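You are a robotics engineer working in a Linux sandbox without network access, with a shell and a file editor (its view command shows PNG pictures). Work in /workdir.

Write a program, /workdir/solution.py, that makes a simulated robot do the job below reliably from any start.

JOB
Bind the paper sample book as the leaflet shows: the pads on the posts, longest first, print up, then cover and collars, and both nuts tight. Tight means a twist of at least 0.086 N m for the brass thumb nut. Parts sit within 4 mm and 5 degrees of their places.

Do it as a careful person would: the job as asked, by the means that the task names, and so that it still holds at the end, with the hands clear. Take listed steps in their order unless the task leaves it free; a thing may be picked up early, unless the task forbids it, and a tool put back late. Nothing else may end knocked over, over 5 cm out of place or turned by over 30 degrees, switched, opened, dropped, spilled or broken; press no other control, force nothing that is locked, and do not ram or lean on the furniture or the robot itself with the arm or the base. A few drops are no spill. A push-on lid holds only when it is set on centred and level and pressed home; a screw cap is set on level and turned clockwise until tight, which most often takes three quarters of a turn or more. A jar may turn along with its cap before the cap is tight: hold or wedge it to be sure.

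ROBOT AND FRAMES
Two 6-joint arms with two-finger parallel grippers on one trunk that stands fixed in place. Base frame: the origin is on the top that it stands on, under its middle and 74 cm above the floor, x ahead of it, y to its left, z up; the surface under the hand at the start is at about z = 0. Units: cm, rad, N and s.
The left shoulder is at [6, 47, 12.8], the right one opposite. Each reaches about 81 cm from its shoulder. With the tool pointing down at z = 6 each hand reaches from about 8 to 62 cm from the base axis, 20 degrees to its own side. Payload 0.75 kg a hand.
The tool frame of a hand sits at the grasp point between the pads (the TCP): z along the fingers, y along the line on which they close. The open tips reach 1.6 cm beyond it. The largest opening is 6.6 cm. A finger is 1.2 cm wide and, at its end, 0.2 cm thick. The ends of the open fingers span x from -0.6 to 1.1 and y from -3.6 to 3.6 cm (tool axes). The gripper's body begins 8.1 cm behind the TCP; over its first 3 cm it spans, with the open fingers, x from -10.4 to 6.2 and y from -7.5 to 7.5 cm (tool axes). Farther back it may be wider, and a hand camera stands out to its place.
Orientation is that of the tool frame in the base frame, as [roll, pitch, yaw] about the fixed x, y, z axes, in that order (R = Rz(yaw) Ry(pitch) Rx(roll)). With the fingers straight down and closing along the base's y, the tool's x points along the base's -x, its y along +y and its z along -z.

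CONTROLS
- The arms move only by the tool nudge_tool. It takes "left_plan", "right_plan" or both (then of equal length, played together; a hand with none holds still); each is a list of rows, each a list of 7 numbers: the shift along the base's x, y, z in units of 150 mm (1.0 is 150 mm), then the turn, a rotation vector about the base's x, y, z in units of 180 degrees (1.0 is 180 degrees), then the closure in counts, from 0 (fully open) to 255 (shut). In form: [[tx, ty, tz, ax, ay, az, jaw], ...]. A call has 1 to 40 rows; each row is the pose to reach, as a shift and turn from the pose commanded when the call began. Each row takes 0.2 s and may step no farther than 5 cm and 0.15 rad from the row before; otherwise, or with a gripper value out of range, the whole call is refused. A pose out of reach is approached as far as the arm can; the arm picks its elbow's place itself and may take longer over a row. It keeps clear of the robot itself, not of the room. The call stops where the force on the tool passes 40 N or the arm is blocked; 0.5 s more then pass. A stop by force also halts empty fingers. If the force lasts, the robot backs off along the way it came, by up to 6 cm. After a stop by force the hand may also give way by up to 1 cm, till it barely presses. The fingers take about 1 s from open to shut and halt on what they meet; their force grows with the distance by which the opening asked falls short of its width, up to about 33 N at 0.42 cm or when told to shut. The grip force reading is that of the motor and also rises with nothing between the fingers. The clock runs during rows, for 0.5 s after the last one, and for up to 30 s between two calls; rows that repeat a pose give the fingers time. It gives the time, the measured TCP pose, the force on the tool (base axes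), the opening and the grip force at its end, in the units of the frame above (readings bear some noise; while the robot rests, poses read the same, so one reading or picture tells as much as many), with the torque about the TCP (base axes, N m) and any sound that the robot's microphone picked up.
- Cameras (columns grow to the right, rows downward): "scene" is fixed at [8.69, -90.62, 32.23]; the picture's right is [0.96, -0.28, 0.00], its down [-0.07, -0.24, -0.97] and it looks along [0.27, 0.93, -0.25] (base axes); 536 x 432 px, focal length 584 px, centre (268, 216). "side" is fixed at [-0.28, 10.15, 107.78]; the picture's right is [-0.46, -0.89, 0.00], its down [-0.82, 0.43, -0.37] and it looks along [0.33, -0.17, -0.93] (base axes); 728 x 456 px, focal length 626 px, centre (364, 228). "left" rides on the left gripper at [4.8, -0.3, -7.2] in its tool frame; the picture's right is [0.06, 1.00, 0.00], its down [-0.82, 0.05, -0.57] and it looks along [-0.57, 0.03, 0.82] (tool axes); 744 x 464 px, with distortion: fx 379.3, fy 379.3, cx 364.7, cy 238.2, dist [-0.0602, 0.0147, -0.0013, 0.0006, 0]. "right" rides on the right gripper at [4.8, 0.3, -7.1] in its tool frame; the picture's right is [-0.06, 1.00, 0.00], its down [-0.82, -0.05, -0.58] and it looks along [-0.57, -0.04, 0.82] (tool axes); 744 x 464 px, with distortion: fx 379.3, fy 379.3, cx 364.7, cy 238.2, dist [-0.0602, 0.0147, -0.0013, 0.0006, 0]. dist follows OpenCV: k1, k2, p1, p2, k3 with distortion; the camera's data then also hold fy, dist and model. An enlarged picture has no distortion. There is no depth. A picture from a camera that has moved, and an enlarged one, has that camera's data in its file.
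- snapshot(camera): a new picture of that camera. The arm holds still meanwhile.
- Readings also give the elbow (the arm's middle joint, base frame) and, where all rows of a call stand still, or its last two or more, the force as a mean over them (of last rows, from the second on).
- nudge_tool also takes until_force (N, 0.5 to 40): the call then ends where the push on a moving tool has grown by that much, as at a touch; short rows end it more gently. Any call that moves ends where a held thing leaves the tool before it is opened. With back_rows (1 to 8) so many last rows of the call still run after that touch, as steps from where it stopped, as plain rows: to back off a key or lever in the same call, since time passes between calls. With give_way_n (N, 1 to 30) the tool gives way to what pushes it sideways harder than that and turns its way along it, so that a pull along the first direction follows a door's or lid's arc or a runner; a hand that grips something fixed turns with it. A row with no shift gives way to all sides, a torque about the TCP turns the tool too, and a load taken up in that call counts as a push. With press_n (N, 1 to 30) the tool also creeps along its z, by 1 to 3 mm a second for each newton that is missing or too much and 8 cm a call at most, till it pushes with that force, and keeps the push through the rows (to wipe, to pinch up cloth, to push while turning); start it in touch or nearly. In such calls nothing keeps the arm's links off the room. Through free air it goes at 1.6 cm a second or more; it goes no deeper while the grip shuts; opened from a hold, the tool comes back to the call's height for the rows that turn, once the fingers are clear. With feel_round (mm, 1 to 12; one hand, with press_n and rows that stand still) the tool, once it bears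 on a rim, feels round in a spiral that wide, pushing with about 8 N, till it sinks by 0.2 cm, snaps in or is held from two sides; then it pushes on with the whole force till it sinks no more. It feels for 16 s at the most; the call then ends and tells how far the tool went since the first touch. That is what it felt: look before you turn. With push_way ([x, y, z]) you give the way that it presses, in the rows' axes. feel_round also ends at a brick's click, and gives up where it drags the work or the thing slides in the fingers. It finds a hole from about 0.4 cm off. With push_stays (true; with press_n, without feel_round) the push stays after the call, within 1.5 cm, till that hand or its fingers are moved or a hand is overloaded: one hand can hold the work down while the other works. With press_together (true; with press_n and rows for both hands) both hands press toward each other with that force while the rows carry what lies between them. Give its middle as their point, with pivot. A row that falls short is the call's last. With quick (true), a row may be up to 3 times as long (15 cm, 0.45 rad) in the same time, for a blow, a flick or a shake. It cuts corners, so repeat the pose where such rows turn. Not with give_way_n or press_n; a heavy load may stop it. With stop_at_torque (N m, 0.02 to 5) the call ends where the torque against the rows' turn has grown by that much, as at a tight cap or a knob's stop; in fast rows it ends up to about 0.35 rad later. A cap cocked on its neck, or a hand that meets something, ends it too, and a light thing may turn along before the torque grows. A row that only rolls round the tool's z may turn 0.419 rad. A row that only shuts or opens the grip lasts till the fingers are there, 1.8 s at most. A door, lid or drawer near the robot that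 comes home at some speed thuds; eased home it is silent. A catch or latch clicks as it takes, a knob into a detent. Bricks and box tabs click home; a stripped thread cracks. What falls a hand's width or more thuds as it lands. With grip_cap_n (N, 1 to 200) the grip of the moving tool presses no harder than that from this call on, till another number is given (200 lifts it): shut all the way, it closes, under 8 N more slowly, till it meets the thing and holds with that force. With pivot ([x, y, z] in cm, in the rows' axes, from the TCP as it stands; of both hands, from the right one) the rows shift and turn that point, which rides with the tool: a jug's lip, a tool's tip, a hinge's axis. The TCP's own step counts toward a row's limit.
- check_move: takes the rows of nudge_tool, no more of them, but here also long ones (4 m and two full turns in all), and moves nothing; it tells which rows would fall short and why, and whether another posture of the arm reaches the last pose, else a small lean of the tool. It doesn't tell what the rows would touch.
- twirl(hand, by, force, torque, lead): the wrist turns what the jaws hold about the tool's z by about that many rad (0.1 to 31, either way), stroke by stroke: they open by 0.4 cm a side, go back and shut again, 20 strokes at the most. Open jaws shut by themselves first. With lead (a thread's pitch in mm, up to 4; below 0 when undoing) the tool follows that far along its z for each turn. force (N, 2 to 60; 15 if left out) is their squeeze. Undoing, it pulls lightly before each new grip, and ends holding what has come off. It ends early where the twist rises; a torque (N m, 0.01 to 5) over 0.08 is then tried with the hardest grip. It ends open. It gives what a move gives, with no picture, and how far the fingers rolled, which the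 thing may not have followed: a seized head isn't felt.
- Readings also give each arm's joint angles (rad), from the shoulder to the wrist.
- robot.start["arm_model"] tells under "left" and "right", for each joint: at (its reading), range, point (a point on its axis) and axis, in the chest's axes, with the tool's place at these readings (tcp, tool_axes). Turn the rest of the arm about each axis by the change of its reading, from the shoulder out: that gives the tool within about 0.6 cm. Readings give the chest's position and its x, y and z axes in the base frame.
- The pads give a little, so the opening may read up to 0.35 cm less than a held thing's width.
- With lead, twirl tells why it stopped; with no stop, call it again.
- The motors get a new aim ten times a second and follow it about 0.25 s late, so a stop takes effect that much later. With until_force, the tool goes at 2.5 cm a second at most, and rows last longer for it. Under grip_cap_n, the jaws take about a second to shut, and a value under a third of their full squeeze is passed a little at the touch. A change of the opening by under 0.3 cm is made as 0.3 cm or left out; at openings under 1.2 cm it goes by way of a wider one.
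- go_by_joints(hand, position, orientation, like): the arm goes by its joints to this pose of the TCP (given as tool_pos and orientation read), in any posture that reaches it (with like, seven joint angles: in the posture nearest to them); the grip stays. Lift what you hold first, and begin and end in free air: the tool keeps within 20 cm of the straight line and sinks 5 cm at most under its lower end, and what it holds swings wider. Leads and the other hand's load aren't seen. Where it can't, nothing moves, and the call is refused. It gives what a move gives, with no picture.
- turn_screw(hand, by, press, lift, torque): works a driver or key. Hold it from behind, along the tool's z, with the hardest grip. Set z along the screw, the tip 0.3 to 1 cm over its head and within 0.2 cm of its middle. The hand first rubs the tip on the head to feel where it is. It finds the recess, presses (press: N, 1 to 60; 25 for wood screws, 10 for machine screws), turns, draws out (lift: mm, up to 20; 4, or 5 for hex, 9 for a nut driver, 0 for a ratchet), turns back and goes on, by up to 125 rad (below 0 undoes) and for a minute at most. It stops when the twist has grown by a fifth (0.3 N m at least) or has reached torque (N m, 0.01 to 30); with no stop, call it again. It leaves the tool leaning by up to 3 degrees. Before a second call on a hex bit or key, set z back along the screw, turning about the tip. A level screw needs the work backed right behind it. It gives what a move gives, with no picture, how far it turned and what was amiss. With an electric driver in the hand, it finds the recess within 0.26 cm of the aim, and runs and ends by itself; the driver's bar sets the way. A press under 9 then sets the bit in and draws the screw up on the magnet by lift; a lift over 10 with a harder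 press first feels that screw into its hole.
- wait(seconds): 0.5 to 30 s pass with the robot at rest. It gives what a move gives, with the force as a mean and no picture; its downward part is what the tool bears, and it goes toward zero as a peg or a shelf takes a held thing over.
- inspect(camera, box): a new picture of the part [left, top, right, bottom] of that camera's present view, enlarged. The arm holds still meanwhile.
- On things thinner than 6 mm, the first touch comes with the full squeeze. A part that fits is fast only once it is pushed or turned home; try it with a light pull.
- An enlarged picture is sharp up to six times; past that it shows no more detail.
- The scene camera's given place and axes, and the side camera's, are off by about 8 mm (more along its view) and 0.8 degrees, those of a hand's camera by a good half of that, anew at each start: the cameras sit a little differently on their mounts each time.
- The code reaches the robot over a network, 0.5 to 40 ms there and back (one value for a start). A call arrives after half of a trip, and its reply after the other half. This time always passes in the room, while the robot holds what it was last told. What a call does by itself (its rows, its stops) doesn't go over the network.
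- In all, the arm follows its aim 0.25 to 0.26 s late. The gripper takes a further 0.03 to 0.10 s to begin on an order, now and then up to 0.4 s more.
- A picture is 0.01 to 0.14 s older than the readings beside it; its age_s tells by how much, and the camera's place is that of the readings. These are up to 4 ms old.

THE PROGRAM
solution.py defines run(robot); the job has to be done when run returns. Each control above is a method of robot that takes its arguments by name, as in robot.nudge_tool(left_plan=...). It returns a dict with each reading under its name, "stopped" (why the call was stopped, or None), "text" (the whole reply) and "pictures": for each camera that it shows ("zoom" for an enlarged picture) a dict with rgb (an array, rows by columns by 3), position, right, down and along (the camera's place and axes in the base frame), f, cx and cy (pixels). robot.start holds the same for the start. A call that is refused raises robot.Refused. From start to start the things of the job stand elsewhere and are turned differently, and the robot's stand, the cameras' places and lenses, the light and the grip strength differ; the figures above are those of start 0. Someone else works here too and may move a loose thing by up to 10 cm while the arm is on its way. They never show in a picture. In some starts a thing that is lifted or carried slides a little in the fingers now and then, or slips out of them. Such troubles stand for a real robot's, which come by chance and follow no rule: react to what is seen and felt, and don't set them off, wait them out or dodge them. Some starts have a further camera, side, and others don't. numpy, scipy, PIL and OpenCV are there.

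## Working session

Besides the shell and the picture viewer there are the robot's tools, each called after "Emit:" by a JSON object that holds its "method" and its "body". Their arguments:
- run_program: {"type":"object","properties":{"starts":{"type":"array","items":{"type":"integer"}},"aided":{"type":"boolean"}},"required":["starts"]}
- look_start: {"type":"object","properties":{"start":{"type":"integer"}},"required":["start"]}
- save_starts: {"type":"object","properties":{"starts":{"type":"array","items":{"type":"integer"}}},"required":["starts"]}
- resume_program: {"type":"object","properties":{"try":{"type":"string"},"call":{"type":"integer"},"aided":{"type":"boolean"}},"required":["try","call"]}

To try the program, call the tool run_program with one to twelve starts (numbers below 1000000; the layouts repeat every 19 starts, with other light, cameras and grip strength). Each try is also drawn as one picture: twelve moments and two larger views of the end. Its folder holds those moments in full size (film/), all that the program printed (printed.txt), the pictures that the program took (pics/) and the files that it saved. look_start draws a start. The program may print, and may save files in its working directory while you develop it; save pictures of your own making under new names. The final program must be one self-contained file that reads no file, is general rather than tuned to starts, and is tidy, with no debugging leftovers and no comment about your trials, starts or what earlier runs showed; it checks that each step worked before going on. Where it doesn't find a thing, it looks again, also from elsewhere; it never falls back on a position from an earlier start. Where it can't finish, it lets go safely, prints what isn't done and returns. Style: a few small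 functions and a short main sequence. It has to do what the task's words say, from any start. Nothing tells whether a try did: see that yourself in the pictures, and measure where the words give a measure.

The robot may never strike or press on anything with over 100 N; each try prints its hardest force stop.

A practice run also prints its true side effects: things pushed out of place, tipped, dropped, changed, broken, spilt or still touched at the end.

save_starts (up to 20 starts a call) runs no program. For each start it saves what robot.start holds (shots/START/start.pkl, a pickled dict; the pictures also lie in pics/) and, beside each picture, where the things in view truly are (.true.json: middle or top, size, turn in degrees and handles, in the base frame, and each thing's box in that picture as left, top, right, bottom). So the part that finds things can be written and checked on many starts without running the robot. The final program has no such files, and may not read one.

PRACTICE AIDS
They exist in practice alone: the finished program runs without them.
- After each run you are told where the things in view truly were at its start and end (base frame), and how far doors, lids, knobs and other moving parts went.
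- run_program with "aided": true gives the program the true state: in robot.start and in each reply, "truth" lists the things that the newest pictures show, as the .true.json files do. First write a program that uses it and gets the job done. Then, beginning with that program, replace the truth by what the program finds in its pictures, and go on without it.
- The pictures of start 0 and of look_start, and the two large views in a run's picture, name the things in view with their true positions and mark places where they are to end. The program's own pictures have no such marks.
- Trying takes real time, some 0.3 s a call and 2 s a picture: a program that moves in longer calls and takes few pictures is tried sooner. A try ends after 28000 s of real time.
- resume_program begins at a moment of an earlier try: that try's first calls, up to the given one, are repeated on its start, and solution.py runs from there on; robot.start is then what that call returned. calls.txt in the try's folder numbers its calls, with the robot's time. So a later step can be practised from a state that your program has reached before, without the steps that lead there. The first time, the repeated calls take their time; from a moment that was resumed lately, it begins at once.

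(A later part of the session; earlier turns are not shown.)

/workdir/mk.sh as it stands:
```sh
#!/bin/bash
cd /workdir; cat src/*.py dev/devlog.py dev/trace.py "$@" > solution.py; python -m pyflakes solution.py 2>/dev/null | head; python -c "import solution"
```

```bash
cd /workdir; cat src/e_survey.py src/f_parts.py
```

```text
# ---------------------------------------------------------------- the table

CELL = 0.25
GRID = np.dstack(np.meshgrid(np.arange(-10, 75, CELL), np.arange(-75, 75, CELL), indexing="ij"))
TURNS = np.radians(np.arange(-180, 180, 15))


def mosaic(views, height, measure=lambda tone: tone):
    """What pictures show at each cell of a level plane, 0 where none does. Near ones count most, burnt-out ones least."""
    points = np.dstack([GRID, np.full(GRID.shape[:2], height)])
    total, weights = 0, 1e-9
    for view in views:
        pixels = view.pixels(points)
        colours, nearness = view.sample(pixels), 30 / norm(points - view.camera[:3, 3], axis=2)
        weight = np.atleast_3d(view.shows(pixels, 6) * nearness ** 8 * np.where(colours.max(2) > 250, 1e-3, 1))
        total, weights = total + weight * np.atleast_3d(measure(view.tone(colours))), weights + weight
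    return np.squeeze(total / weights)


def cells(points):
    index = np.int32(np.round((points[..., :2] - GRID[0, 0]) / CELL))
    return tuple(np.moveaxis(np.clip(index, 0, np.array(GRID.shape[:2]) - 1), -1, 0))


def footprint(frame, back, front, half):
    x, y = np.moveaxis((GRID - frame[:2, 3]) @ frame[:2, :2], -1, 0)
    return (back < x) & (x < front) & (abs(y) < half)


def hand_points(opening):
    """Points on the fingers and under the gripper's rail, camera and bracket, in the tool's frame."""
    fingers = [(x * (0.6 + 0.3 * up) + 0.2, side * (opening / 2 + out * (0.25 + 0.5 * up)), TIP - up)
               for x in (-1, 1) for side in (-1, 1) for out in (0, 1) for up in (0, 0.6, 1.2, 2.4, 4, 6)]
    rail = [(x, y, -8.1) for x in (-3, -1, 1, 3) for y in np.linspace(-7.5, 7.5, 8)]
    camera = [(x, y, -6.8) for x in (4, 6.2) for y in (-1.5, 0, 1.5)]
    bracket = [(x, y, -8.5) for x in (-10.4, -8.5, -6.5, -4.5) for y in (-3, -1, 1, 3)]
    return np.array(fingers + rail + camera + bracket)


class Table:
    """Where the table is taken up, and how high."""

    def __init__(self, views, board, bases):
        red, blue, _ = np.moveaxis(cv2.GaussianBlur(mosaic(views, 0.3), (0, 0), 1), -1, 0)
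        self.taken = (red - blue > 0.09) | (red - blue < -0.13) | (abs(red + 0.4 * blue) > 0.06) | (red == 0)
        solid = cv2.morphologyEx(np.uint8(self.taken & (GRID[..., 0] > 50)), cv2.MORPH_CLOSE, np.ones((5, 5)))
        behind = np.maximum.accumulate(cv2.morphologyEx(solid, cv2.MORPH_OPEN, np.ones((36, 36))), 0)
        self.board, self.tall = board, 3.0 * behind + 1.75 * CELL * np.cumsum(behind, 0)
        for centre, radius, height in [((0, 0), 5, 5), ((0, 0), 3, 20)] + [(base[:2], 7.5, 20) for base in bases]:
            self.tall[norm(GRID - centre, axis=2) < radius] = height
        self.tall[footprint(board, -1, 1, POST_Y + 1)] = BOARD_TOP + POST_HEIGHT + 0.5
        self.taken |= (self.tall > 0) | (GRID[..., 0] < 0) | footprint(board, *PLATE)

    def pile_up(self, height):
        """Add the stack, as far as it has grown."""
        for (length, _, _), top in zip(SHEETS.values(), STACK[STACK < height]):
            under = footprint(self.board, HOLE_END - length, HOLE_END, HALF_WIDTH)
            self.tall = np.maximum(self.tall, under * (BOARD_TOP + top))
        self.near = cv2.dilate(self.tall, np.ones((7, 7)))

    def room(self, part=None):
        """How far each cell is from the nearest thing, but for a given part."""
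        free = np.uint8(~self.taken)
        if part:
            outline = cv2.convexHull(np.transpose(cells(apply(part.place, part.points))[::-1]))
            cv2.polylines(cv2.fillPoly(free, [outline], 1), [outline], True, 1, 5)
        return CELL * cv2.distanceTransform(free * (self.tall == 0), cv2.DIST_L2, 5)

    def risk(self, tools, opening, room):
        """How near poses of the hand come to things. Infinite where they meet a tall one."""
        points = spread(tools, hand_points(opening))
        index, z = cells(points), points[..., 2]
        crowded = (ramp(room[index], 1.0, 0) * ramp(z, 2.6, 1.4)).sum(-1) / 8
        grazing = ((self.near[index] > 0) & (self.near[index] + 0.5 > z)).sum(-1)
        return np.where((self.tall[index] > np.maximum(z + 0.2, 0)).any(-1), np.inf, crowded + 3 * np.sqrt(grazing))

    def clear_height(self, tools, points):
        """The height at which the tool, with these points on it, passes over everything on its way."""
        places = spread(tools, points)
        return (np.maximum(self.near[cells(places)], 2.2) + 1.6 - places[..., 2] + tools[:, 2:3, 3]).max()


# ---------------------------------------------------------------- survey

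# where the left hand's camera looks from: x, y, z, yaw and tilt in degrees
LOOKOUTS = [(29, 47, 37, 0, -14), (28, 24, 40, 0, 6), (30, 24, 40, 0, -22), (19, 26, 39, 0, -24), (18, 36, 31, 20, 0),
            (20, 8, 30, -30, -5), (16, 22, 32, -80, -8)]
SHIFTS = np.outer([0, 1, -1], [-1, 2, -2, 6, 0])


def lookout(arm, x, y, z, yaw, tilt):
    side = np.sign(arm.points[0, 1])
    arm.move(level(x, side * y, z, np.radians(side * yaw)) @ pointing(np.radians(tilt)) @ pose(-arm.mount[:3, 3]))
    return arm.look()


def park(arm):
    home = level(27, 0.85 * arm.points[0, 1], 25) @ pointing()
    if arm.tool[2, 3] < 12:
        arm.move(raised(arm.tool, 13 - arm.tool[2, 3]))
    if norm(gap(arm.tool, home)) > 3:
        arm.move(home)


def look_round(arms, shift):
    views = []
    for arm in arms:
        park(arm)
    for arm in arms:
        views += [lookout(arm, *place + shift) for place in LOOKOUTS]
        park(arm)
    return views


def sightings(views):
    marks = []
    for view in views:
        marks += [(name, REST_TOP + SHEETS[name][1], find_sheet(view, name)) for name in SHEETS]
        marks.append(("board", BOARD_TOP, find_board(view)))
    return [mark for mark in marks if mark[2] and mark[2].share > 0.7]


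def survey(arms):
    """Look over the table and calibrate both arms on what lies there. Returns places and pictures."""
    views = []
    for shift in SHIFTS:
        views += look_round(arms, shift)
        sighted = [calibrate_lens(arm, [view for view in views if view.arm is arm]) for arm in arms]
        for _ in range(2):
            places = calibrate_joints(arms, sightings(views))
            for view in views:
                view.place()
        if all(sighted) and "board" in places:
            break
    check("board" in places, "the back board is nowhere to be seen")
    return places, views


# ---------------------------------------------------------------- the parts

TILTS = np.radians([0, 12, 24, -12, -24])


def pinch(tilt, depth):
    """A grasp about the origin in which the lowest corner of the fingertips is so far below it."""
    across = max(1.2 * np.sin(tilt), 0)
    corner = max((0.95 - across) * np.sin(tilt), -0.4 * np.sin(tilt))
    return pose((0, 0, corner - depth)) @ pointing(tilt) @ pose((-across, 0, -TIP))


def search_widths(view, guess, widths):
    """Widths in cm as pixels at a thing's distance."""
    return np.int32(np.maximum(view.f / norm(guess[:3, 3] - view.camera[:3, 3]) * np.array(widths), 3))


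def locate(part, view, guess, held=False):
    """The fit of a part at a guess, or else the best one near it."""
    fits = []
    for x, y in [(0, 0), (1, 0), (-1, 0), (0, 1), (0, -1), (1, 1), (1, -1), (-1, 1), (-1, -1)]:
        fit = part.fit(view, pose(np.array([x, y, 0]) * (0.35 if part.is_round else 1)) @ guess, held)
        if fit and fit.share > 0.75:
            return fit
        fits += [fit] if fit else []
    return max(fits, key=lambda fit: fit.share, default=None)


class Sheet:
    """A pad or the cover. It is gripped by its long edges, just behind the holes."""

    width, jaw, zoom, entry, upright, is_round = 2 * HALF_WIDTH, OPEN, 1, 0.35, True, False

    def __init__(self, name, seats):
        self.name, self.seats, self.place, self.seat = name, seats, None, None
        self.length, self.foot, self.colour = SHEETS[name]
        self.top = (HOLE_END - self.length / 2, 0, 0)
        self.points = np.array([(x, y, -self.foot) for x in HOLE_END - np.linspace(0, self.length, 13)
                                for y in (-HALF_WIDTH, 0, HALF_WIDTH)])

    def alike(self, frames):
        return np.array(frames)

    def ways(self):
        """The tool's pose on the part as it is taken and as it is left, and whether that suits the posts."""
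        stands = [level(-2, 0, 0), level(-2, 0, 0, np.pi), level(HOLE_END + 1.5 - self.length, 0, 0)]
        grasps = [(stand @ pinch(tilt, self.foot + 0.05), stand is stands[0]) for stand in stands for tilt in TILTS]
        return [(grasp, grasp, suits) for grasp, suits in grasps]

    def stand_off(self, eye):
        """How far off its way onto the posts it lets an eye, given in its frame, see their tips."""
        return np.array([-HOLE_END - 3 * (HOLE_END - eye[0]) / eye[2], 0, 0.6])

    def find(self, bench, sure=False):
        if sure:
            return bench.places.pop(self.name, None)
        fits = [fit for fit in (find_sheet(view, self.name) for view in bench.views) if fit]
        return max(fits, key=lambda fit: fit.hits.sum() * fit.share).pose if fits else None

    def fit(self, view, guess, held=False):
        colour = view.colour(apply(guess, [(x, y, 0) for x in np.linspace(-2, 0.5, 6) for y in np.linspace(-1, 1, 6)]))
        fit = Fit(view, sheet_parts(self.name, like(colour, (0.1, 0.1, 0.2))), guess, [1, 1, 1, 0.04, 0.08, 0.1],
                  search_widths(view, guess, [0.8, 0.4, 0.2, 0.1, 0.05, 0]), not held)
        pinned = fit.hits[NEAR_END].sum() + fit.hits[HOLES].sum() > 12
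        middle = view.tone(view.sample(view.pixels(apply(fit.pose, self.points[4:-3:3] * (1, 1, 0)))[None]))
        known = held or like(self.colour, (0.09, 0.1, 0.5))(middle).max() > 0.1
        return fit if known and pinned and fit.share > 0.6 else None

    def examine(self, view):
        return find_sheet(view, self.name, heading(self.place))


class Round:
    """A collar or a nut. Its frame is level and lies at its middle."""

    width, jaw, zoom, upright, is_round = 1.5, 150, 3, True, True

    def __init__(self, seats):
        self.seats, self.place, self.seat, self.top = seats, None, None, (0, 0, self.foot)
        self.points = arc((0, 0, -self.foot), 0.75, 0, 2 * np.pi, 8)[:, 0]

    def alike(self, frames):
        return np.array([frame @ level(0, 0, 0, yaw) for frame in frames for yaw in TURNS])

    def stand_off(self, eye):
        return np.array([1, 0, 1.6])

    @classmethod
    def peaks(cls, views):
        """Score, x and y of the spots of this part's metal that stand by themselves, the best first."""
        x, y = CELL * np.mgrid[-8:9, -8:9]
        masks = [np.hypot(x, y) < 0.7] + [(abs(np.hypot(x, y) - cls.halo) < 0.25) & (np.cos(np.arctan2(y, x) - way) > 0.9)
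                                          for way in TURNS[::3]]
        metal = mosaic(views, 1.5 * cls.foot, cls.metal)
        middle, *around = (cv2.filter2D(metal, -1, mask / mask.sum()) for mask in masks)
        score = middle - np.sort(around, 0)[-2]
        tops = (score == cv2.dilate(score, np.ones((7, 7)))) & (score > 0.3) & (abs(GRID[..., 1]) < 66) & (GRID[..., 0] > 0)
        return sorted(np.c_[score[tops], GRID[tops]].tolist(), reverse=True)

    def find(self, bench, sure=False):
        leads = bench.leads[type(self)]
        if leads and leads[0][0] > 0.58 * sure:
            bench.tried.append(leads.pop(0)[1:])
            return level(*bench.tried[-1], self.foot)

    def fit_outline(self, view, parts, guess, held, yaw=0, fingers=True):
        lean = 0.03 if held else 1e-3
        return Fit(view, parts, guess, [0.5, 0.5, 0.5, lean, lean, yaw + 1e-3],
                   search_widths(view, guess, [0.4, 0.25, 0.15, 0.08, 0.04, 0]), fingers)

    def examine(self, view, fit_at=None):
        for _, x, y in self.peaks([view])[:3]:
            fit = (fit_at or self.fit)(view, level(x, y, self.foot, heading(self.place)))
            if fit:
                return fit


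class Collar(Round):
    name, foot, entry, halo, metal = "collar", 0.3, 0.35, 1.25, staticmethod(steel)

    def ways(self):
        return [(pinch(tilt, self.foot), pinch(tilt, self.foot), True) for tilt in TILTS]

    def fit(self, view, guess, held=False):
        ring = np.vstack([arc(self.top, 0.75, 0, 2 * np.pi, 48), arc(self.top, 0.28, 2 * np.pi, 0, 24)])
        inside = like(view.colour(apply(guess, arc(self.top, 0.5, 0, 2 * np.pi, 24)[:, 0])), (0.05, 0.06, 0.2))
        fit = self.fit_outline(view, lambda eye: [(ring, inside)], guess, held, 0, not held)
        return fit if fit.share > 0.6 - 0.15 * held and fit.hits[:48].sum() > 20 else None

    classify = fit


class Nut(Round):
    """Lying on its side, its open end points along its frame's x."""

    name, foot, entry, halo, metal = "nut", 0.6, 0.13, 1.55, staticmethod(brass)
    HULL = turned([(0.685, 0.6), (0.765, 0.52), (0.765, -0.35), (0.715, -0.4), (0.575, -0.6)])
    tipped = 0      # quarter turns from upright

    @property
    def upright(self):
        return self.tipped == 0

    def ways(self):
        if self.upright:
            return [(pinch(tilt, self.foot), pinch(tilt, self.foot), tilt == 0) for tilt in TILTS]
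        forward, back = (pointing(tilt) @ pose((-0.35, 0, 0.3 - TIP)) for tilt in np.radians([40, -30]))
        return [(forward, back, False), (level(0, 0, 0, np.pi) @ back, forward, False)]

    def fit(self, view, guess, held=False):
        points = self.HULL @ turn((0, self.tipped * np.pi / 2, 0))
        around = view.colour(apply(guess, silhouette(apply(inv(guess), view.camera[:3, 3]), 1.4 * points)[:, 0]))
        inside = warmer(max(around[0] - around[1], -0.02))
        fit = self.fit_outline(view, lambda eye: [(silhouette(eye, points), inside)], guess, held, 0.3 * (self.tipped == 1))
        return fit if fit.share > 0.55 else None

    def alike(self, frames):
        return np.array(frames) if self.tipped == 1 else super().alike(frames)

    def classify(self, view, guess):
        """Tell from above how the nut lies: by its outline, and by whether its top is smooth or shows the bore."""
        trials = []
        for self.tipped, yaw in [(0, 0), (2, 0)] + [(1, yaw) for yaw in TURNS[::2]]:
            fit = self.fit(view, guess @ level(0, 0, 0, yaw))
            trials += [(fit.share, self.tipped, fit)] if fit and fit.share > 0.8 else []
        _, self.tipped, fit = max(trials, key=lambda trial: trial[0], default=(0, 0, None))
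        if fit and self.tipped != 1:
            face = np.dstack([*np.mgrid[-16:17, -16:17] / 40, np.full((33, 33), self.foot)])
            bright = view.tone(view.sample(view.pixels(apply(fit.pose, face))))[..., 2]
            self.tipped = 2 * ((cv2.GaussianBlur(bright, (0, 0), 1) - cv2.GaussianBlur(bright, (0, 0), 3)).std() > 0.013)
        return fit
```

```bash
cd /workdir; cat src/g_plan.py src/h_handle.py src/i_main.py
```

```text
# ---------------------------------------------------------------- planning

class Bench:
    """The arms, and what they have seen of the table."""

    def __init__(self, arms):
        self.arms = arms
        self.places, views = survey(arms)
        self.board, self.height, self.rounds = self.places["board"], 0, 0
        self.bare, self.shifts = [-POST_Y, POST_Y], [0, 1.5, -1.5, 0.8]
        self.leads, self.tried = {Collar: [], Nut: []}, []
        self.mishaps, self.chance = 0, np.random.default_rng(0)
        for arm in arms:
            arm.board = self.board
        self.take(views)

    def take(self, views):
        self.views = views
        self.table = Table(views, self.board, [arm.points[0] for arm in self.arms])
        self.table.pile_up(self.height)
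        for kind, old in self.leads.items():
            new = [[score - 0.25 * sum(dist(place, other) < 1.5 for other in self.tried), *place]
                   for score, *place in kind.peaks(views) if self.table.near[cells(np.array(place))] == 0]
            old[:] = sorted(new + [lead for lead in old if all(dist(lead[1:], other[1:]) > 1.5 for other in new)], reverse=True)

    def look_again(self):
        """Look over the table anew, each time from other places."""
        self.rounds += 1
        self.take(look_round(self.arms, SHIFTS[self.rounds % len(SHIFTS)]))

    def varied(self, costs):
        """Costs with the more chance in them, the more often the present part has given trouble."""
        return np.clip(self.mishaps - 1, 0, 4) * self.chance.random(np.shape(costs)) + costs

    def easiest(self, tools, cost):
        """The arm, and the one of these poses of its tool, that cost least."""
        costs = self.varied([cost(arm) for arm in self.arms]).reshape(len(self.arms), -1)
        check(np.isfinite(costs.min()), "no hand can get at it")
        arm, tool = np.unravel_index(costs.argmin(), costs.shape)
        return self.arms[arm], tools.reshape(-1, 4, 4)[tool]


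def effort(table, arm, tools, opening, room):
    """The cost of poses of the tool down at the table."""
    return arm.strain(raised(tools, 1.6)) + 2 * norm(tools[..., :2, 2], axis=-1) + table.risk(tools, opening, room)


def free_spots(table, part):
    """Poses of a part on the bare table, by place and yaw, and how cramped they are."""
    room = table.room()
    places = [level(x, y, part.foot) for x in range(8, 48) for y in range(-36, 37)
              if room[cells(np.array([x, y]))] > 2 and (x + y) % 2 == 0 and (abs(y) < 12 or x % 4 == y % 4 == 0)]
    spots = np.array(places)[:, None] @ np.array([level(0, 0, 0, yaw) for yaw in TURNS])
    least = room[cells(spread(spots, part.points))].min(-1)
    return spots, np.where(least > 0.8, 2 * ramp(least, 3 + part.is_round, 0.8), np.inf)


def plan(bench, part):
    """Choose an arm, a grasp and where the part goes: to a seat, or else to a spot on its way there.

    Returns the arm, the part's frame, the grasps for taking and leaving it, the target and whether
    that is a seat, or None if no hand gets round the part.
    """
    table, ways = bench.table, [(arm, *way) for arm in bench.arms for way in part.ways()]
    sources, targets = part.alike([part.place]), bench.board @ part.alike(part.seats)
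    room, opening = table.room(part), part.width + 1.2
    taking = bench.varied([effort(table, arm, sources @ first, opening, room) + (0 if suits or part.is_round else 4)
                           for arm, first, _, suits in ways])
    over = raised(targets, POST_HEIGHT + BOARD_TOP + part.foot + 0.4 - targets[0, 2, 3])
    leaving = np.array([arm.strain(over @ last) + heading(targets) ** 2 + (0 if suits else np.inf)
                        for arm, _, last, suits in ways])
    direct = (taking.min(1) + leaving.min(1)).min() < taking.min() + 5
    if not direct:
        (targets, cramped), room = free_spots(table, part), table.room()
        useful = np.isfinite(leaving.min(1)) | (taking.min(1) < taking.min() + 2)
        there = np.array([effort(table, arm, targets @ last, opening, room) if use else cramped + np.inf
                          for (arm, _, last, _), use in zip(ways, useful)])
        if part.upright:
            onward = (there + leaving.min(1)[:, None, None]).min(0)
            onward = onward.min(1, keepdims=True) if part.is_round else onward
        else:
            onward = np.roll(there, len(TURNS) // 2, 2)
        leaving, targets = (there + onward + cramped).reshape(len(ways), -1), targets.reshape(-1, 4, 4)
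    total = taking.min(1) + leaving.min(1)
    best = total.argmin()
    if np.isfinite(total[best]):
        arm, first, last, _ = ways[best]
        return arm, sources[taking[best].argmin()], first, last, targets[leaving[best].argmin()], direct


# ---------------------------------------------------------------- handling

HEADROOM = 0.6                  # under a part while it is lined up over the posts
STROKE, TIGHT = 2.7, 0.105      # half a stroke of the wrist; the twist read at a tight nut, in N m


def travel(bench, arm, goal, load=np.zeros((0, 3))):
    """Go to a pose, high enough for the hand and the points of its load to pass over everything."""
    for other in bench.arms:
        if other is not arm:
            park(other)
    points, end = np.vstack([hand_points(arm.opening), load]), arm.posture(goal)
    needs = {bow: bench.table.clear_height(np.array([arm.true(q)[0] for q in arm.course(end, 16, bow)]), points)
             for bow in (0, 8, -8)}
    bow = min(needs, key=lambda bow: max(needs[bow], 14))
    height = min(needs[bow], 20)
    if arm.tool[2, 3] < height - 0.5:
        arm.move(raised(arm.tool, height - arm.tool[2, 3]))
    arm.move(raised(goal, max(height - goal[2, 3], 0)), bow=bow)
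    if goal[2, 3] < height:
        arm.move(goal)


def carry(bench, arm, part, place):
    travel(bench, arm, place @ inv(arm.held), apply(arm.held, part.points))


def measure_hold(arm, part, view=None):
    """See how the part sits in the fingers now, if a picture tells."""
    check(arm.opening > part.width - 0.35, "it has slipped out of the fingers")
    view = view or arm.look(apply(arm.tool, arm.held[:3, 3]), part.zoom)
    fit = locate(part, view, view.tool @ arm.held, True)
    if fit:
        arm.held = inv(view.tool) @ fit.pose
    return fit


def tools_on(point, depth=0):
    """Poses of the tool with its tips at a point, by yaw and tilt."""
    return np.array([[level(*point, yaw) @ pinch(tilt, depth) for tilt in TILTS] for yaw in TURNS])


def size_up(bench, part):
    """Look at a small part from as straight above as a hand can get."""
    tools = tools_on(part.place[:3, 3]) @ pose((0, 0, -9))
    cost = bench.table.risk(tools, 3, bench.table.room()) + 3 * abs(TILTS + 0.2)
    arm, tool = bench.easiest(tools, lambda arm: cost + arm.strain(tools))
    travel(bench, arm, tool)
    fit = part.examine(arm.look(part.place[:3, 3], part.zoom), part.classify)
    check(fit, "it is not where it was seen")
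    part.place = fit.pose


def drag(bench, part):
    """Slide a part that no hand gets round out into the open, with the fingertips pressed on its top."""
    room, points = bench.table.room(part), apply(part.place, part.points)
    shifts = [turn((0, 0, way)) @ (5, 0, 0) for way in TURNS]
    shift = min(shifts, key=lambda shift: sum(ramp(room[cells(points + k * shift)], 3, 0).sum() for k in (0.2, 0.5, 1)))
    tools = tools_on(apply(part.place, part.top))
    arm, tool = bench.easiest(tools, lambda arm: sum(effort(bench.table, arm, pose(k * shift) @ tools, 0, room) for k in (0, 1)))
    travel(bench, arm, raised(tool, 4))
    arm.grip(SHUT)
    arm.lower(raised(tool, -0.4))
    arm.move(pose(shift) @ raised(tool, -0.8), 0.5)
    arm.move(raised(arm.tool, 4), 1.5)
    arm.grip(part.jaw)
    part.place = None


def pick(bench, arm, part, source, grasp):
    """Take a part, unless it turns out to lie otherwise than planned for."""
    part.place = source
    travel(bench, arm, source @ grasp @ pose((0, 0, -9)))
    arm.grip(part.jaw)
    view = arm.look(source[:3, 3], part.zoom)
    fit = locate(part, view, source) or part.examine(view)
    if fit and norm(gap(source, fit.pose) * [1, 1, 1, 5, 5, 5]) > 2.5:
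        part.place = fit.pose
        return False
    if fit:
        arm.move(raised(fit.pose @ grasp, 2))
        fit = locate(part, arm.look(fit.pose[:3, 3], part.zoom), fit.pose)
    check(fit, "it is not where it was seen")
    part.place = fit.pose
    arm.lower(part.place @ grasp)
    arm.grip(SHUT)
    check(abs(arm.opening - part.width) < 0.3, "the fingers missed it")
    arm.held, part.place = inv(arm.tool) @ part.place, None
    arm.held[1, 3] = 0
    arm.move(raised(arm.tool, 4), 1.5)
    measure_hold(arm, part)
    return True


def let_go(arm, part):
    arm.held = None
    arm.grip(part.jaw)
    arm.move(raised(arm.tool, 3), 1.5)


def put_down(bench, arm, part, spot, grasp):
    travel(bench, arm, raised(spot @ grasp, 2), apply(arm.held, part.points))
    check(arm.opening > part.width - 0.35, "it has slipped out of the fingers")
    arm.held, part.place = None, spot
    arm.lower(raised(spot @ grasp, 0.1))
    let_go(arm, part)


def find_posts(view, board, sides):
    """The fit of the board, if the tips of these posts are all in sight. One alone tells nothing of its height."""
    doubt = [0.3, 0.3, 0.3, 1e-4, 1e-4, 0.01] if len(sides) > 1 else [0.3, 0.3, 0.02, 1e-4, 1e-4, 1e-4]
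    fit = Fit(view, lambda eye: [(post_outline(eye, y, 0.8), brass) for y in sides], board, doubt, (20, 12, 6, 4, 3))
    return fit if all(fit.hits[fit.points[:, 1] * y > 0].mean() > 0.65 for y in sides) else None


def sight_posts(bench, arm, part, above):
    """Hold the part beside its way onto the posts, and see both in one picture."""
    for _ in range(5):
        aside = part.stand_off(arm.camera(inv(arm.held))[:3, 3]) + (0, bench.shifts[0], 0)
        carry(bench, arm, part, arm.board @ above @ pose(aside))
        view = arm.look(apply(arm.board @ above, 0.6 * aside), 2)
        posts = find_posts(view, arm.board, bench.bare) or part.is_round and find_posts(view, arm.board, [above[1, 3]])
        if measure_hold(arm, part, view) and posts:
            return posts.pose
        bench.shifts.append(bench.shifts.pop(0))
    raise Mishap("it cannot be lined up with the posts")


def thread(bench, arm, part, seat):
    """Feed the held part onto the tips of the posts."""
    above = raised(seat, POST_HEIGHT + part.foot + HEADROOM - seat[2, 3])
    for _ in range(4):
        arm.board = sight_posts(bench, arm, part, above)
        start = arm.board @ above
        tips, part.seat = start[2, 3] - HEADROOM, seat
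        arm.hover(start @ inv(arm.held), 1.5)
        arm.sink(arm.held, start[2, 3])
        arm.settle(arm.held, start)
        arm.sink(arm.held, tips - 2 * part.entry - 0.15)
        measure_hold(arm, part)
        if (arm.tool @ arm.held)[2, 3] < tips - part.entry:
            return
        arm.grip(SHUT)
        arm.hover(arm.tool, 2)
        bench.shifts.append(bench.shifts.pop(0))
    raise Mishap("it does not go onto the posts")


def leave_on_posts(arm, part):
    """Slide a part down the posts, or start a nut on its thread, and let go."""
    goal, arm.held = raised(arm.board @ part.seat @ inv(arm.held), 0.15), None
    if isinstance(part, Nut):
        arm.roll(-STROKE, stop_at_torque=0.1)
    else:
        arm.press(goal)
    let_go(arm, part)


def straddle(arm, place):
    """Bring the open fingers round a nut on its post, unless they are there."""
    grasp = pinch(0, 0.3)
    for _ in range(3):
        goal = level(*place[:3, 3], heading(arm.tool @ inv(grasp)))
        if norm(gap(arm.tool @ inv(grasp), goal)[:3]) < 0.33:
            break
        arm.hover(goal @ grasp, 1.3)
        arm.settle(inv(grasp), goal)
        arm.sink(inv(grasp), goal[2, 3])
        arm.grip(arm.jaw)


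def tighten(arm, nut, place):
    """Turn a nut that stands on its post clockwise, stroke by stroke, till it has resisted three grips."""
    arm.move(raised(level(*place[:3, 3]) @ pinch(0, 0.3), 2))
    resisted = 0
    for _ in range(18):
        arm.roll(STROKE)
        straddle(arm, place)
        arm.grip(SHUT, relax=False)
        check(abs(arm.opening - nut.width) < 0.3, "the fingers missed it")
        resisted += arm.roll(-STROKE, stop_at_torque=0.09) and arm.twist() > TIGHT
        if resisted == 3:
            return let_go(arm, nut)
        arm.grip(nut.jaw, relax=False)
        fit = locate(nut, arm.look(place[:3, 3], nut.zoom), place)
        place = raised(place, fit.pose[2, 3] - place[2, 3] if fit else -0.05)
    raise Mishap("it does not get tight")


# ---------------------------------------------------------------- the job

def fetch(bench, part):
    """Bring a part from wherever it lies onto the posts, or else a stage nearer to them."""
    if part.place is None:
        part.place = part.find(bench, sure=True)
    if part.place is None:
        bench.look_again()
        part.place = part.find(bench)
    check(part.place is not None, "it is nowhere to be seen")
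    if part.is_round:
        size_up(bench, part)
    way = plan(bench, part)
    if way is None:
        return drag(bench, part)
    arm, source, first, last, target, direct = way
    if not pick(bench, arm, part, source, first):
        return
    if direct:
        bench.busy = arm
        thread(bench, arm, part, inv(bench.board) @ target)
        leave_on_posts(arm, part)
    else:
        put_down(bench, arm, part, target, last)


def secure(bench, part):
    """See that a part that was left on the posts is at its seat, and tighten it if it is a nut."""
    arm, seat, is_nut = bench.busy, part.seat, isinstance(part, Nut)
    goal = raised(arm.board @ seat, 0.35 * is_nut)
    travel(bench, arm, raised(goal, 11.5 - goal[2, 3]) @ part.ways()[1][0] @ pose((0, 0, -1)))
    fit = locate(part, arm.look(goal[:3, 3], part.zoom), goal)
    if not fit or norm(gap(goal, fit.pose)[:3] / (0.5, 0.5, 0.8)) > 1:
        part.seat = None
        raise Mishap("it is not at its place")
    if is_nut:
        tighten(arm, part, raised(goal, fit.pose[2, 3] - goal[2, 3]))
        bench.bare = [y for y in bench.bare if y * seat[1, 3] < 0]
    part.seats.pop(np.argmin([norm((other - seat)[:3, 3]) for other in part.seats]))
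    bench.height, bench.mishaps = seat[2, 3] + 0.1, 0
    bench.table.pile_up(bench.height)


def free_hands(bench, part):
    """After a mishap, put down what a hand holds, or else open it."""
    for arm in bench.arms:
        if arm.held is not None and arm.opening > part.width - 0.35:
            grasp, part.seat = inv(arm.held), None
            spots, cramped = free_spots(bench.table, part)
            cost = cramped + effort(bench.table, arm, spots @ grasp, part.width + 1.2, bench.table.room())
            put_down(bench, arm, part, spots.reshape(-1, 4, 4)[cost.argmin()], grasp)
        elif arm.jaw == SHUT:
            let_go(arm, part)


def install(bench, part):
    """Take a part as far towards its seat as can be done in one go. Tells whether it is there."""
    try:
        free_hands(bench, part)
        if part.seat is None:
            fetch(bench, part)
    except Exception:
        part.place = None
        bench.mishaps += 1
        raise
    if part.seat is not None:
        secure(bench, part)
        return True


def withdraw(arms, bench, parts):
    if bench and parts:
        free_hands(bench, parts[0])
    for arm in arms:
        park(arm)
    return True


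def attempt(robot, name, tries, step, *arguments):
    """Repeat a step till it reports success, and tell of its mishaps."""
    for _ in range(tries):
        try:
            result = step(*arguments)
            if result:
                return result
        except (Mishap, robot.Refused) as mishap:
            print(f"{name}: {mishap}")


def run(robot):
    arms = [Arm(robot, side) for side in ("left", "right")]
    parts = [Sheet(name, [pose((0, 0, top))]) for name, top in zip(SHEETS, STACK)]
    for kind, height in ((Collar, 0.3), (Nut, 1.2)):
        seats = [pose((0, y, STACK[-1] + height)) for y in (-POST_Y, POST_Y)]
        parts += [kind(seats), kind(seats)]
    bench = attempt(robot, "survey", 2, Bench, arms)
    while bench and parts and attempt(robot, parts[0].name, 18, install, bench, parts[0]):
        parts.pop(0)
    attempt(robot, "hands", 3, withdraw, arms, bench, parts)
    print("Not done: " + ", ".join(part.name for part in parts) if parts else "The book is bound.")
```

```bash
cd /workdir; cat dev/drops.py dev/trace.py dev/devlog.py dev/rest.py res.sh; ls runs | tail -30; ls runs/036_start133 | head -30
```

```text
RNG=[None];INTRAVEL=[False];DROPS=[0]
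_travel=travel
def travel(*a,**k):
    INTRAVEL[0]=True
    try: return _travel(*a,**k)
    finally: INTRAVEL[0]=False
_play=Arm.play
def play(a,aims,**o):
    if RNG[0] is None: RNG[0]=np.random.default_rng(int(abs(a.robot.start['left_tool_pos'][0]*1e4+a.robot.start['right_tool_pos'][1]*1e2)))
    if INTRAVEL[0] and a.held is not None and len(aims)>7 and DROPS[0]<MAXDROPS and RNG[0].random()<(PSHEET if a.opening>3 else PROUND):
        k=RNG[0].integers(2,len(aims)-2);DROPS[0]+=1
        series=a.divided(aims[:k+3]);here=a.chain(series[0])[0];jaw=0 if a.opening>3 else 150
        rows=[[*map(float,gap(here,a.chain(s)[0])/np.repeat([15,np.pi],3)),255 if i<len(series)-4 else jaw] for i,s in enumerate(series[1:])]
        where=(a.true(series[-3])[0]@a.held)[:3,3].round(1)
        a.take(a.robot.nudge_tool(**{a.side+'_plan':rows}));a.jaw=jaw;a.held=None;a.anchor()
        raise Mishap('DROP at %s'%where)
    return _play(a,aims,**o)
Arm.play=play
MAXDROPS,PSHEET,PROUND=6,0.3,0.3

import functools, os
T0=[None]
def fmt(g): return '%s %s'%((g[:3]*10).round(1),np.degrees(g[3:]).round(1))
TRACE=[]
def say(*a):
    TRACE.append('[%d] '%(T0[0].n if T0[0] else 0)+' '.join(str(x) for x in a))
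FITS=[]
def dump(name,v,fits):
    FITS.append(dict(n=T0[0].n,name=name,side=v.arm.side,errors=v.arm.errors.copy(),lens=v.arm.lens,table=v.arm.table,guess=[f.guess for f in fits],pose=[f.pose for f in fits]))
    im=v.rgb[...,::-1].copy()
    for f in fits:
        for p,h,s in zip(v.pixels(apply(f.pose,f.points)),f.hits,f.shown):
            if s: cv2.circle(im,tuple(np.int32(np.clip(p,-999,9999)*16)),18,(0,255,0) if h else (0,0,255),-1,cv2.LINE_AA,4)
    cv2.imwrite('d%04d_%s.jpg'%(T0[0].n,name.replace(' ','')),im)
LAST=[None]
_fit=Fit.__init__
def fit_init(s,view,parts,guess,*a,**k):
    _fit(s,view,parts,guess,*a,**k);s.guess=guess;LAST[0]=s
Fit.__init__=fit_init
def wrap(owner,name,after):
    f=owner[name] if isinstance(owner,dict) else getattr(owner,name)
    @functools.wraps(f)
    def g(*a,**k):
        try: r=f(*a,**k)
        except Mishap as e:
            after(e,*a,**k);raise
        after(r,*a,**k);return r
    if isinstance(owner,dict): owner[name]=g
    else: setattr(owner,name,g)
def fitnote(tag,ok,part_name):
    f=LAST[0];say(' ',tag,'ok' if ok else 'BAD','%.2f'%f.share,fmt(gap(f.guess,f.pose)),'at',f.pose[:3,3].round(2));dump(part_name+'_'+tag,f.view,[f])
def located(r,part,view,guess,held=False):
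    if r: LAST[0]=r
    LAST[0].guess=guess;fitnote('held' if held else 'fit',r is not None,part.name)
wrap(globals(),'locate',located)
def ex(r,part,view,*a):
    if r: LAST[0]=r;fitnote('examine%d'%getattr(part,'tipped',0),True,part.name)
    else: say('  examine none');dump(part.name+'_none',view,[])
wrap(Round,'examine',ex)
G=globals()
wrap(G,'find_posts',lambda r,*a:fitnote('posts',r is not None,'post'))
def planned(r,bench,part):
    if r is None or isinstance(r,Mishap): return say('PLAN FAIL',part.name,part.place[:3,3].round(1))
    arm,src,f,l,tg,direct=r
    say('PLAN',part.name,arm.side,'from',src[:3,3].round(1),np.degrees(heading(src)).round(),'tilt',np.degrees(np.arccos(-f[2,2])).round(),'to',tg[:3,3].round(1),np.degrees(heading(tg)).round(),direct)
wrap(G,'plan',planned)
wrap(Arm,'settle',lambda r,a,fr,goal:say('  settle',fmt(gap(goal,a.tool@fr))))
wrap(Arm,'press',lambda r,a,goal:say('  press',fmt(gap(goal,a.tool)),a.reply[a.side+'_wrist_force']))
wrap(Arm,'sink',lambda r,a,fr,h:say('  sink %.2f'%((a.tool@fr)[2,3]-h),a.tool[:3,3].round(2),a.reply[a.side+'_wrist_force']))
wrap(Arm,'hover',lambda r,a,g,h:say('  hover',fmt(gap(g,a.tool))))
wrap(G,'drag',lambda r,b,p:say('DRAG',r))
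wrap(Arm,'grip',lambda r,a,j,**k:say('  grip',j,a.opening,a.tool[:3,3].round(2)) if j==SHUT else None)
wrap(Arm,'twist',lambda r,a:say('  twist',r if isinstance(r,Mishap) else round(r,3),'q5 %.2f'%a.q[5]))
wrap(Arm,'roll',lambda r,a,x,**k:say('  roll',a.q[5].round(2),a.tool[:3,3].round(2),a.reply[a.side+'_wrist_force'],a.reply[a.side+'_moment'],'STOP'*(r is True)))
_survey=survey
def survey(arms):
    T0[0].note('pic',what='survey');r=_survey(arms)
    T0[0].note('cal',cal=[(a.errors.copy(),a.lens) for a in arms],places=dict(r[0]));T0[0].note('pic',what='work');return r
_fetch=fetch
def fetch(bench,part):
    if part.place is None and (SEEN[-1:] and KEPT[0]!=len(SEEN) or part.is_round and getattr(part,'new',True)) and KEPT[1]<14:
        KEPT[0]=len(SEEN);KEPT[1]+=1;keep(T0[0],bench=bench,seats=list(part.seats),name=part.name)
    part.new=False
    return _fetch(bench,part)
KEPT=[0,0]
MOVES=[]
_move=Arm.move
def move(a,goal,*x,**k):
    q0,c0=a.q,a.command;_move(a,goal,*x,**k)
    MOVES.append((T0[0].n,*gap(a.true(a.posture(goal))[0],a.tool),goal[2,3],*(a.q-q0),*(a.command-a.q),*abs(a.chain(a.q)[1][2,1:3]),a.q[2],a.side=='left',*(c0-q0)))
Arm.move=move
_print=print
SEEN=[]
def print(*a):
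    say('PRINT',*a);t=' '.join(a)[:75];SEEN.append(t)
    if SEEN.count(t)<=2: _print('[%d]'%T0[0].n,t)
    if SEEN[-6:]==[t]*6: raise SystemError('stuck')
def keep(robot,**state):
    state['arms']=[{k:v for k,v in a.__dict__.items() if k not in('robot','reply')} for a in state['bench'].arms]
    b=state.pop('bench');state['bench']=dict(board=b.board,places=b.places,rounds=b.rounds,tried=b.tried,leads={k.name:v for k,v in b.leads.items()},shifts=b.shifts,bare=b.bare,height=b.height,table=b.table.__dict__)
    state['views']=[]
    state['bench']['table']={k:np.float32(v) if k in('tall','near') else v for k,v in state['bench']['table'].items()}
    pickle.dump(state,open('state_%04d.pkl'%robot.n,'wb'));say('STATE',robot.n)
def restore(robot,path):
    st=pickle.load(open(path,'rb'));b=Bench.__new__(Bench);b.__dict__.update(st['bench']);b.table=Table.__new__(Table);b.table.__dict__.update(st['bench']['table'])
    b.mishaps=0;b.chance=np.random.default_rng(0);b.arms=[];b.leads={K:b.leads[K.name] for K in (Collar,Nut)}
    for d in st['arms']:
        a=Arm.__new__(Arm);a.__dict__.update(d);a.robot=robot;a.take(robot.start);a.anchor();b.arms.append(a)
    b.views=[]
    for i,d in st['views']:
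        v=View.__new__(View);v.__dict__.update(d);v.arm=b.arms[i];v.tones=tones(cv2.GaussianBlur(v.rgb,(3,3),0));b.views.append(v)
    return b,st
_run=globals().get('run')
def run(robot):
    robot=T0[0]=Log(robot)
    try: (globals().get('main') or _run)(robot)
    except SystemError: _print('stuck')
    finally:
        robot.save();np.save('moves.npy',MOVES);pickle.dump(FITS,open('fits.pkl','wb'));open('trace.txt','w').write('\n'.join(TRACE)+'\n')
import pickle, time
class Log:
    """dev wrapper: records calls and replies"""
    def __init__(s, robot):
        s._r=robot; s.log=[]; s.Refused=robot.Refused; s.start=robot.start; s.n=0
        s.log.append(dict(n=0,name='start',args={},rep=s._slim(robot.start)))
    def _slim(s,q):
        d={k:v for k,v in q.items() if k!='pictures'}
        d['pictures']={c:{k:v for k,v in p.items() if k!='rgb'} for c,p in q.get('pictures',{}).items()}
        return d
    def __getattr__(s,name):
        f=getattr(s._r,name)
        def g(**kw):
            s.n+=1
            q=f(**kw)
            s.log.append(dict(n=s.n,name=name,args=kw,rep=s._slim(q)))
            return q
        return g
    def note(s,tag,**kw):
        s.log.append(dict(n=s.n,name='note',tag=tag,args=kw,rep={}))
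    def save(s):
        pickle.dump(s.log,open('log.pkl','wb'))

def main(robot):
    """go on from a saved state"""
    bench,st=restore(robot,STATE)
    parts=[Sheet(name,[pose((0,0,top))]) for name,top in zip(SHEETS,STACK)]
    for kind,height in((Collar,.3),(Nut,1.2)):
        seats=[pose((0,y,STACK[-1]+height)) for y in(-POST_Y,POST_Y)];parts+=[kind(seats),kind(seats)]
    while parts[0].name!=st['name']: parts.pop(0)
    if parts[0].is_round and len(st['seats'])==1: parts.pop(0);parts[0].seats[:]=st['seats']
    parts=parts[:globals().get('COUNT',99)]
    while parts and attempt(robot,parts[0].name,8,install,bench,parts[0]): parts.pop(0)
    attempt(robot,'hands',3,withdraw,bench.arms,bench,parts)
    print('left',str(len(parts)))
#!/bin/bash
# res.sh state.pkl [extra files]
cd /workdir; s=$1; shift; echo "STATE='/workdir/$s'" > /tmp/state.py; ./mk.sh /tmp/state.py dev/rest.py "$@"
032_start105
032_start107
032_start109
032_start110
032_start112
032_start114
032_start96
032_start99
033_start116
033_start117
033_start119
033_start120
033_start121
033_start122
033_start123
033_start125
033_start127
033_start128
033_start130
033_start132
034_start132
035_start132
036_start133
036_start134
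036_start137
036_start138
036_start143
036_start145
036_start147
036_start151
calls.txt
d0037_blackpad_fit.jpg
d0039_blackpad_fit.jpg
d0082_blackpad_fit.jpg
d0084_blackpad_fit.jpg
d0090_blackpad_held.jpg
d0092_blackpad_held.jpg
d0092_post_posts.jpg
d0103_blackpad_held.jpg
d0110_blackpad_fit.jpg
d0114_purplepad_fit.jpg
d0116_purplepad_fit.jpg
d0122_purplepad_held.jpg
d0124_post_posts.jpg
d0124_purplepad_held.jpg
d0129_purplepad_held.jpg
d0136_purplepad_fit.jpg
d0139_bluepad_fit.jpg
d0141_bluepad_fit.jpg
d0148_bluepad_held.jpg
d0150_bluepad_held.jpg
d0150_post_posts.jpg
d0154_bluepad_held.jpg
d0161_bluepad_fit.jpg
d0165_tealpad_fit.jpg
d0167_tealpad_fit.jpg
d0174_tealpad_held.jpg
d0176_post_posts.jpg
d0176_tealpad_held.jpg
d0183_tealpad_held.jpg
```

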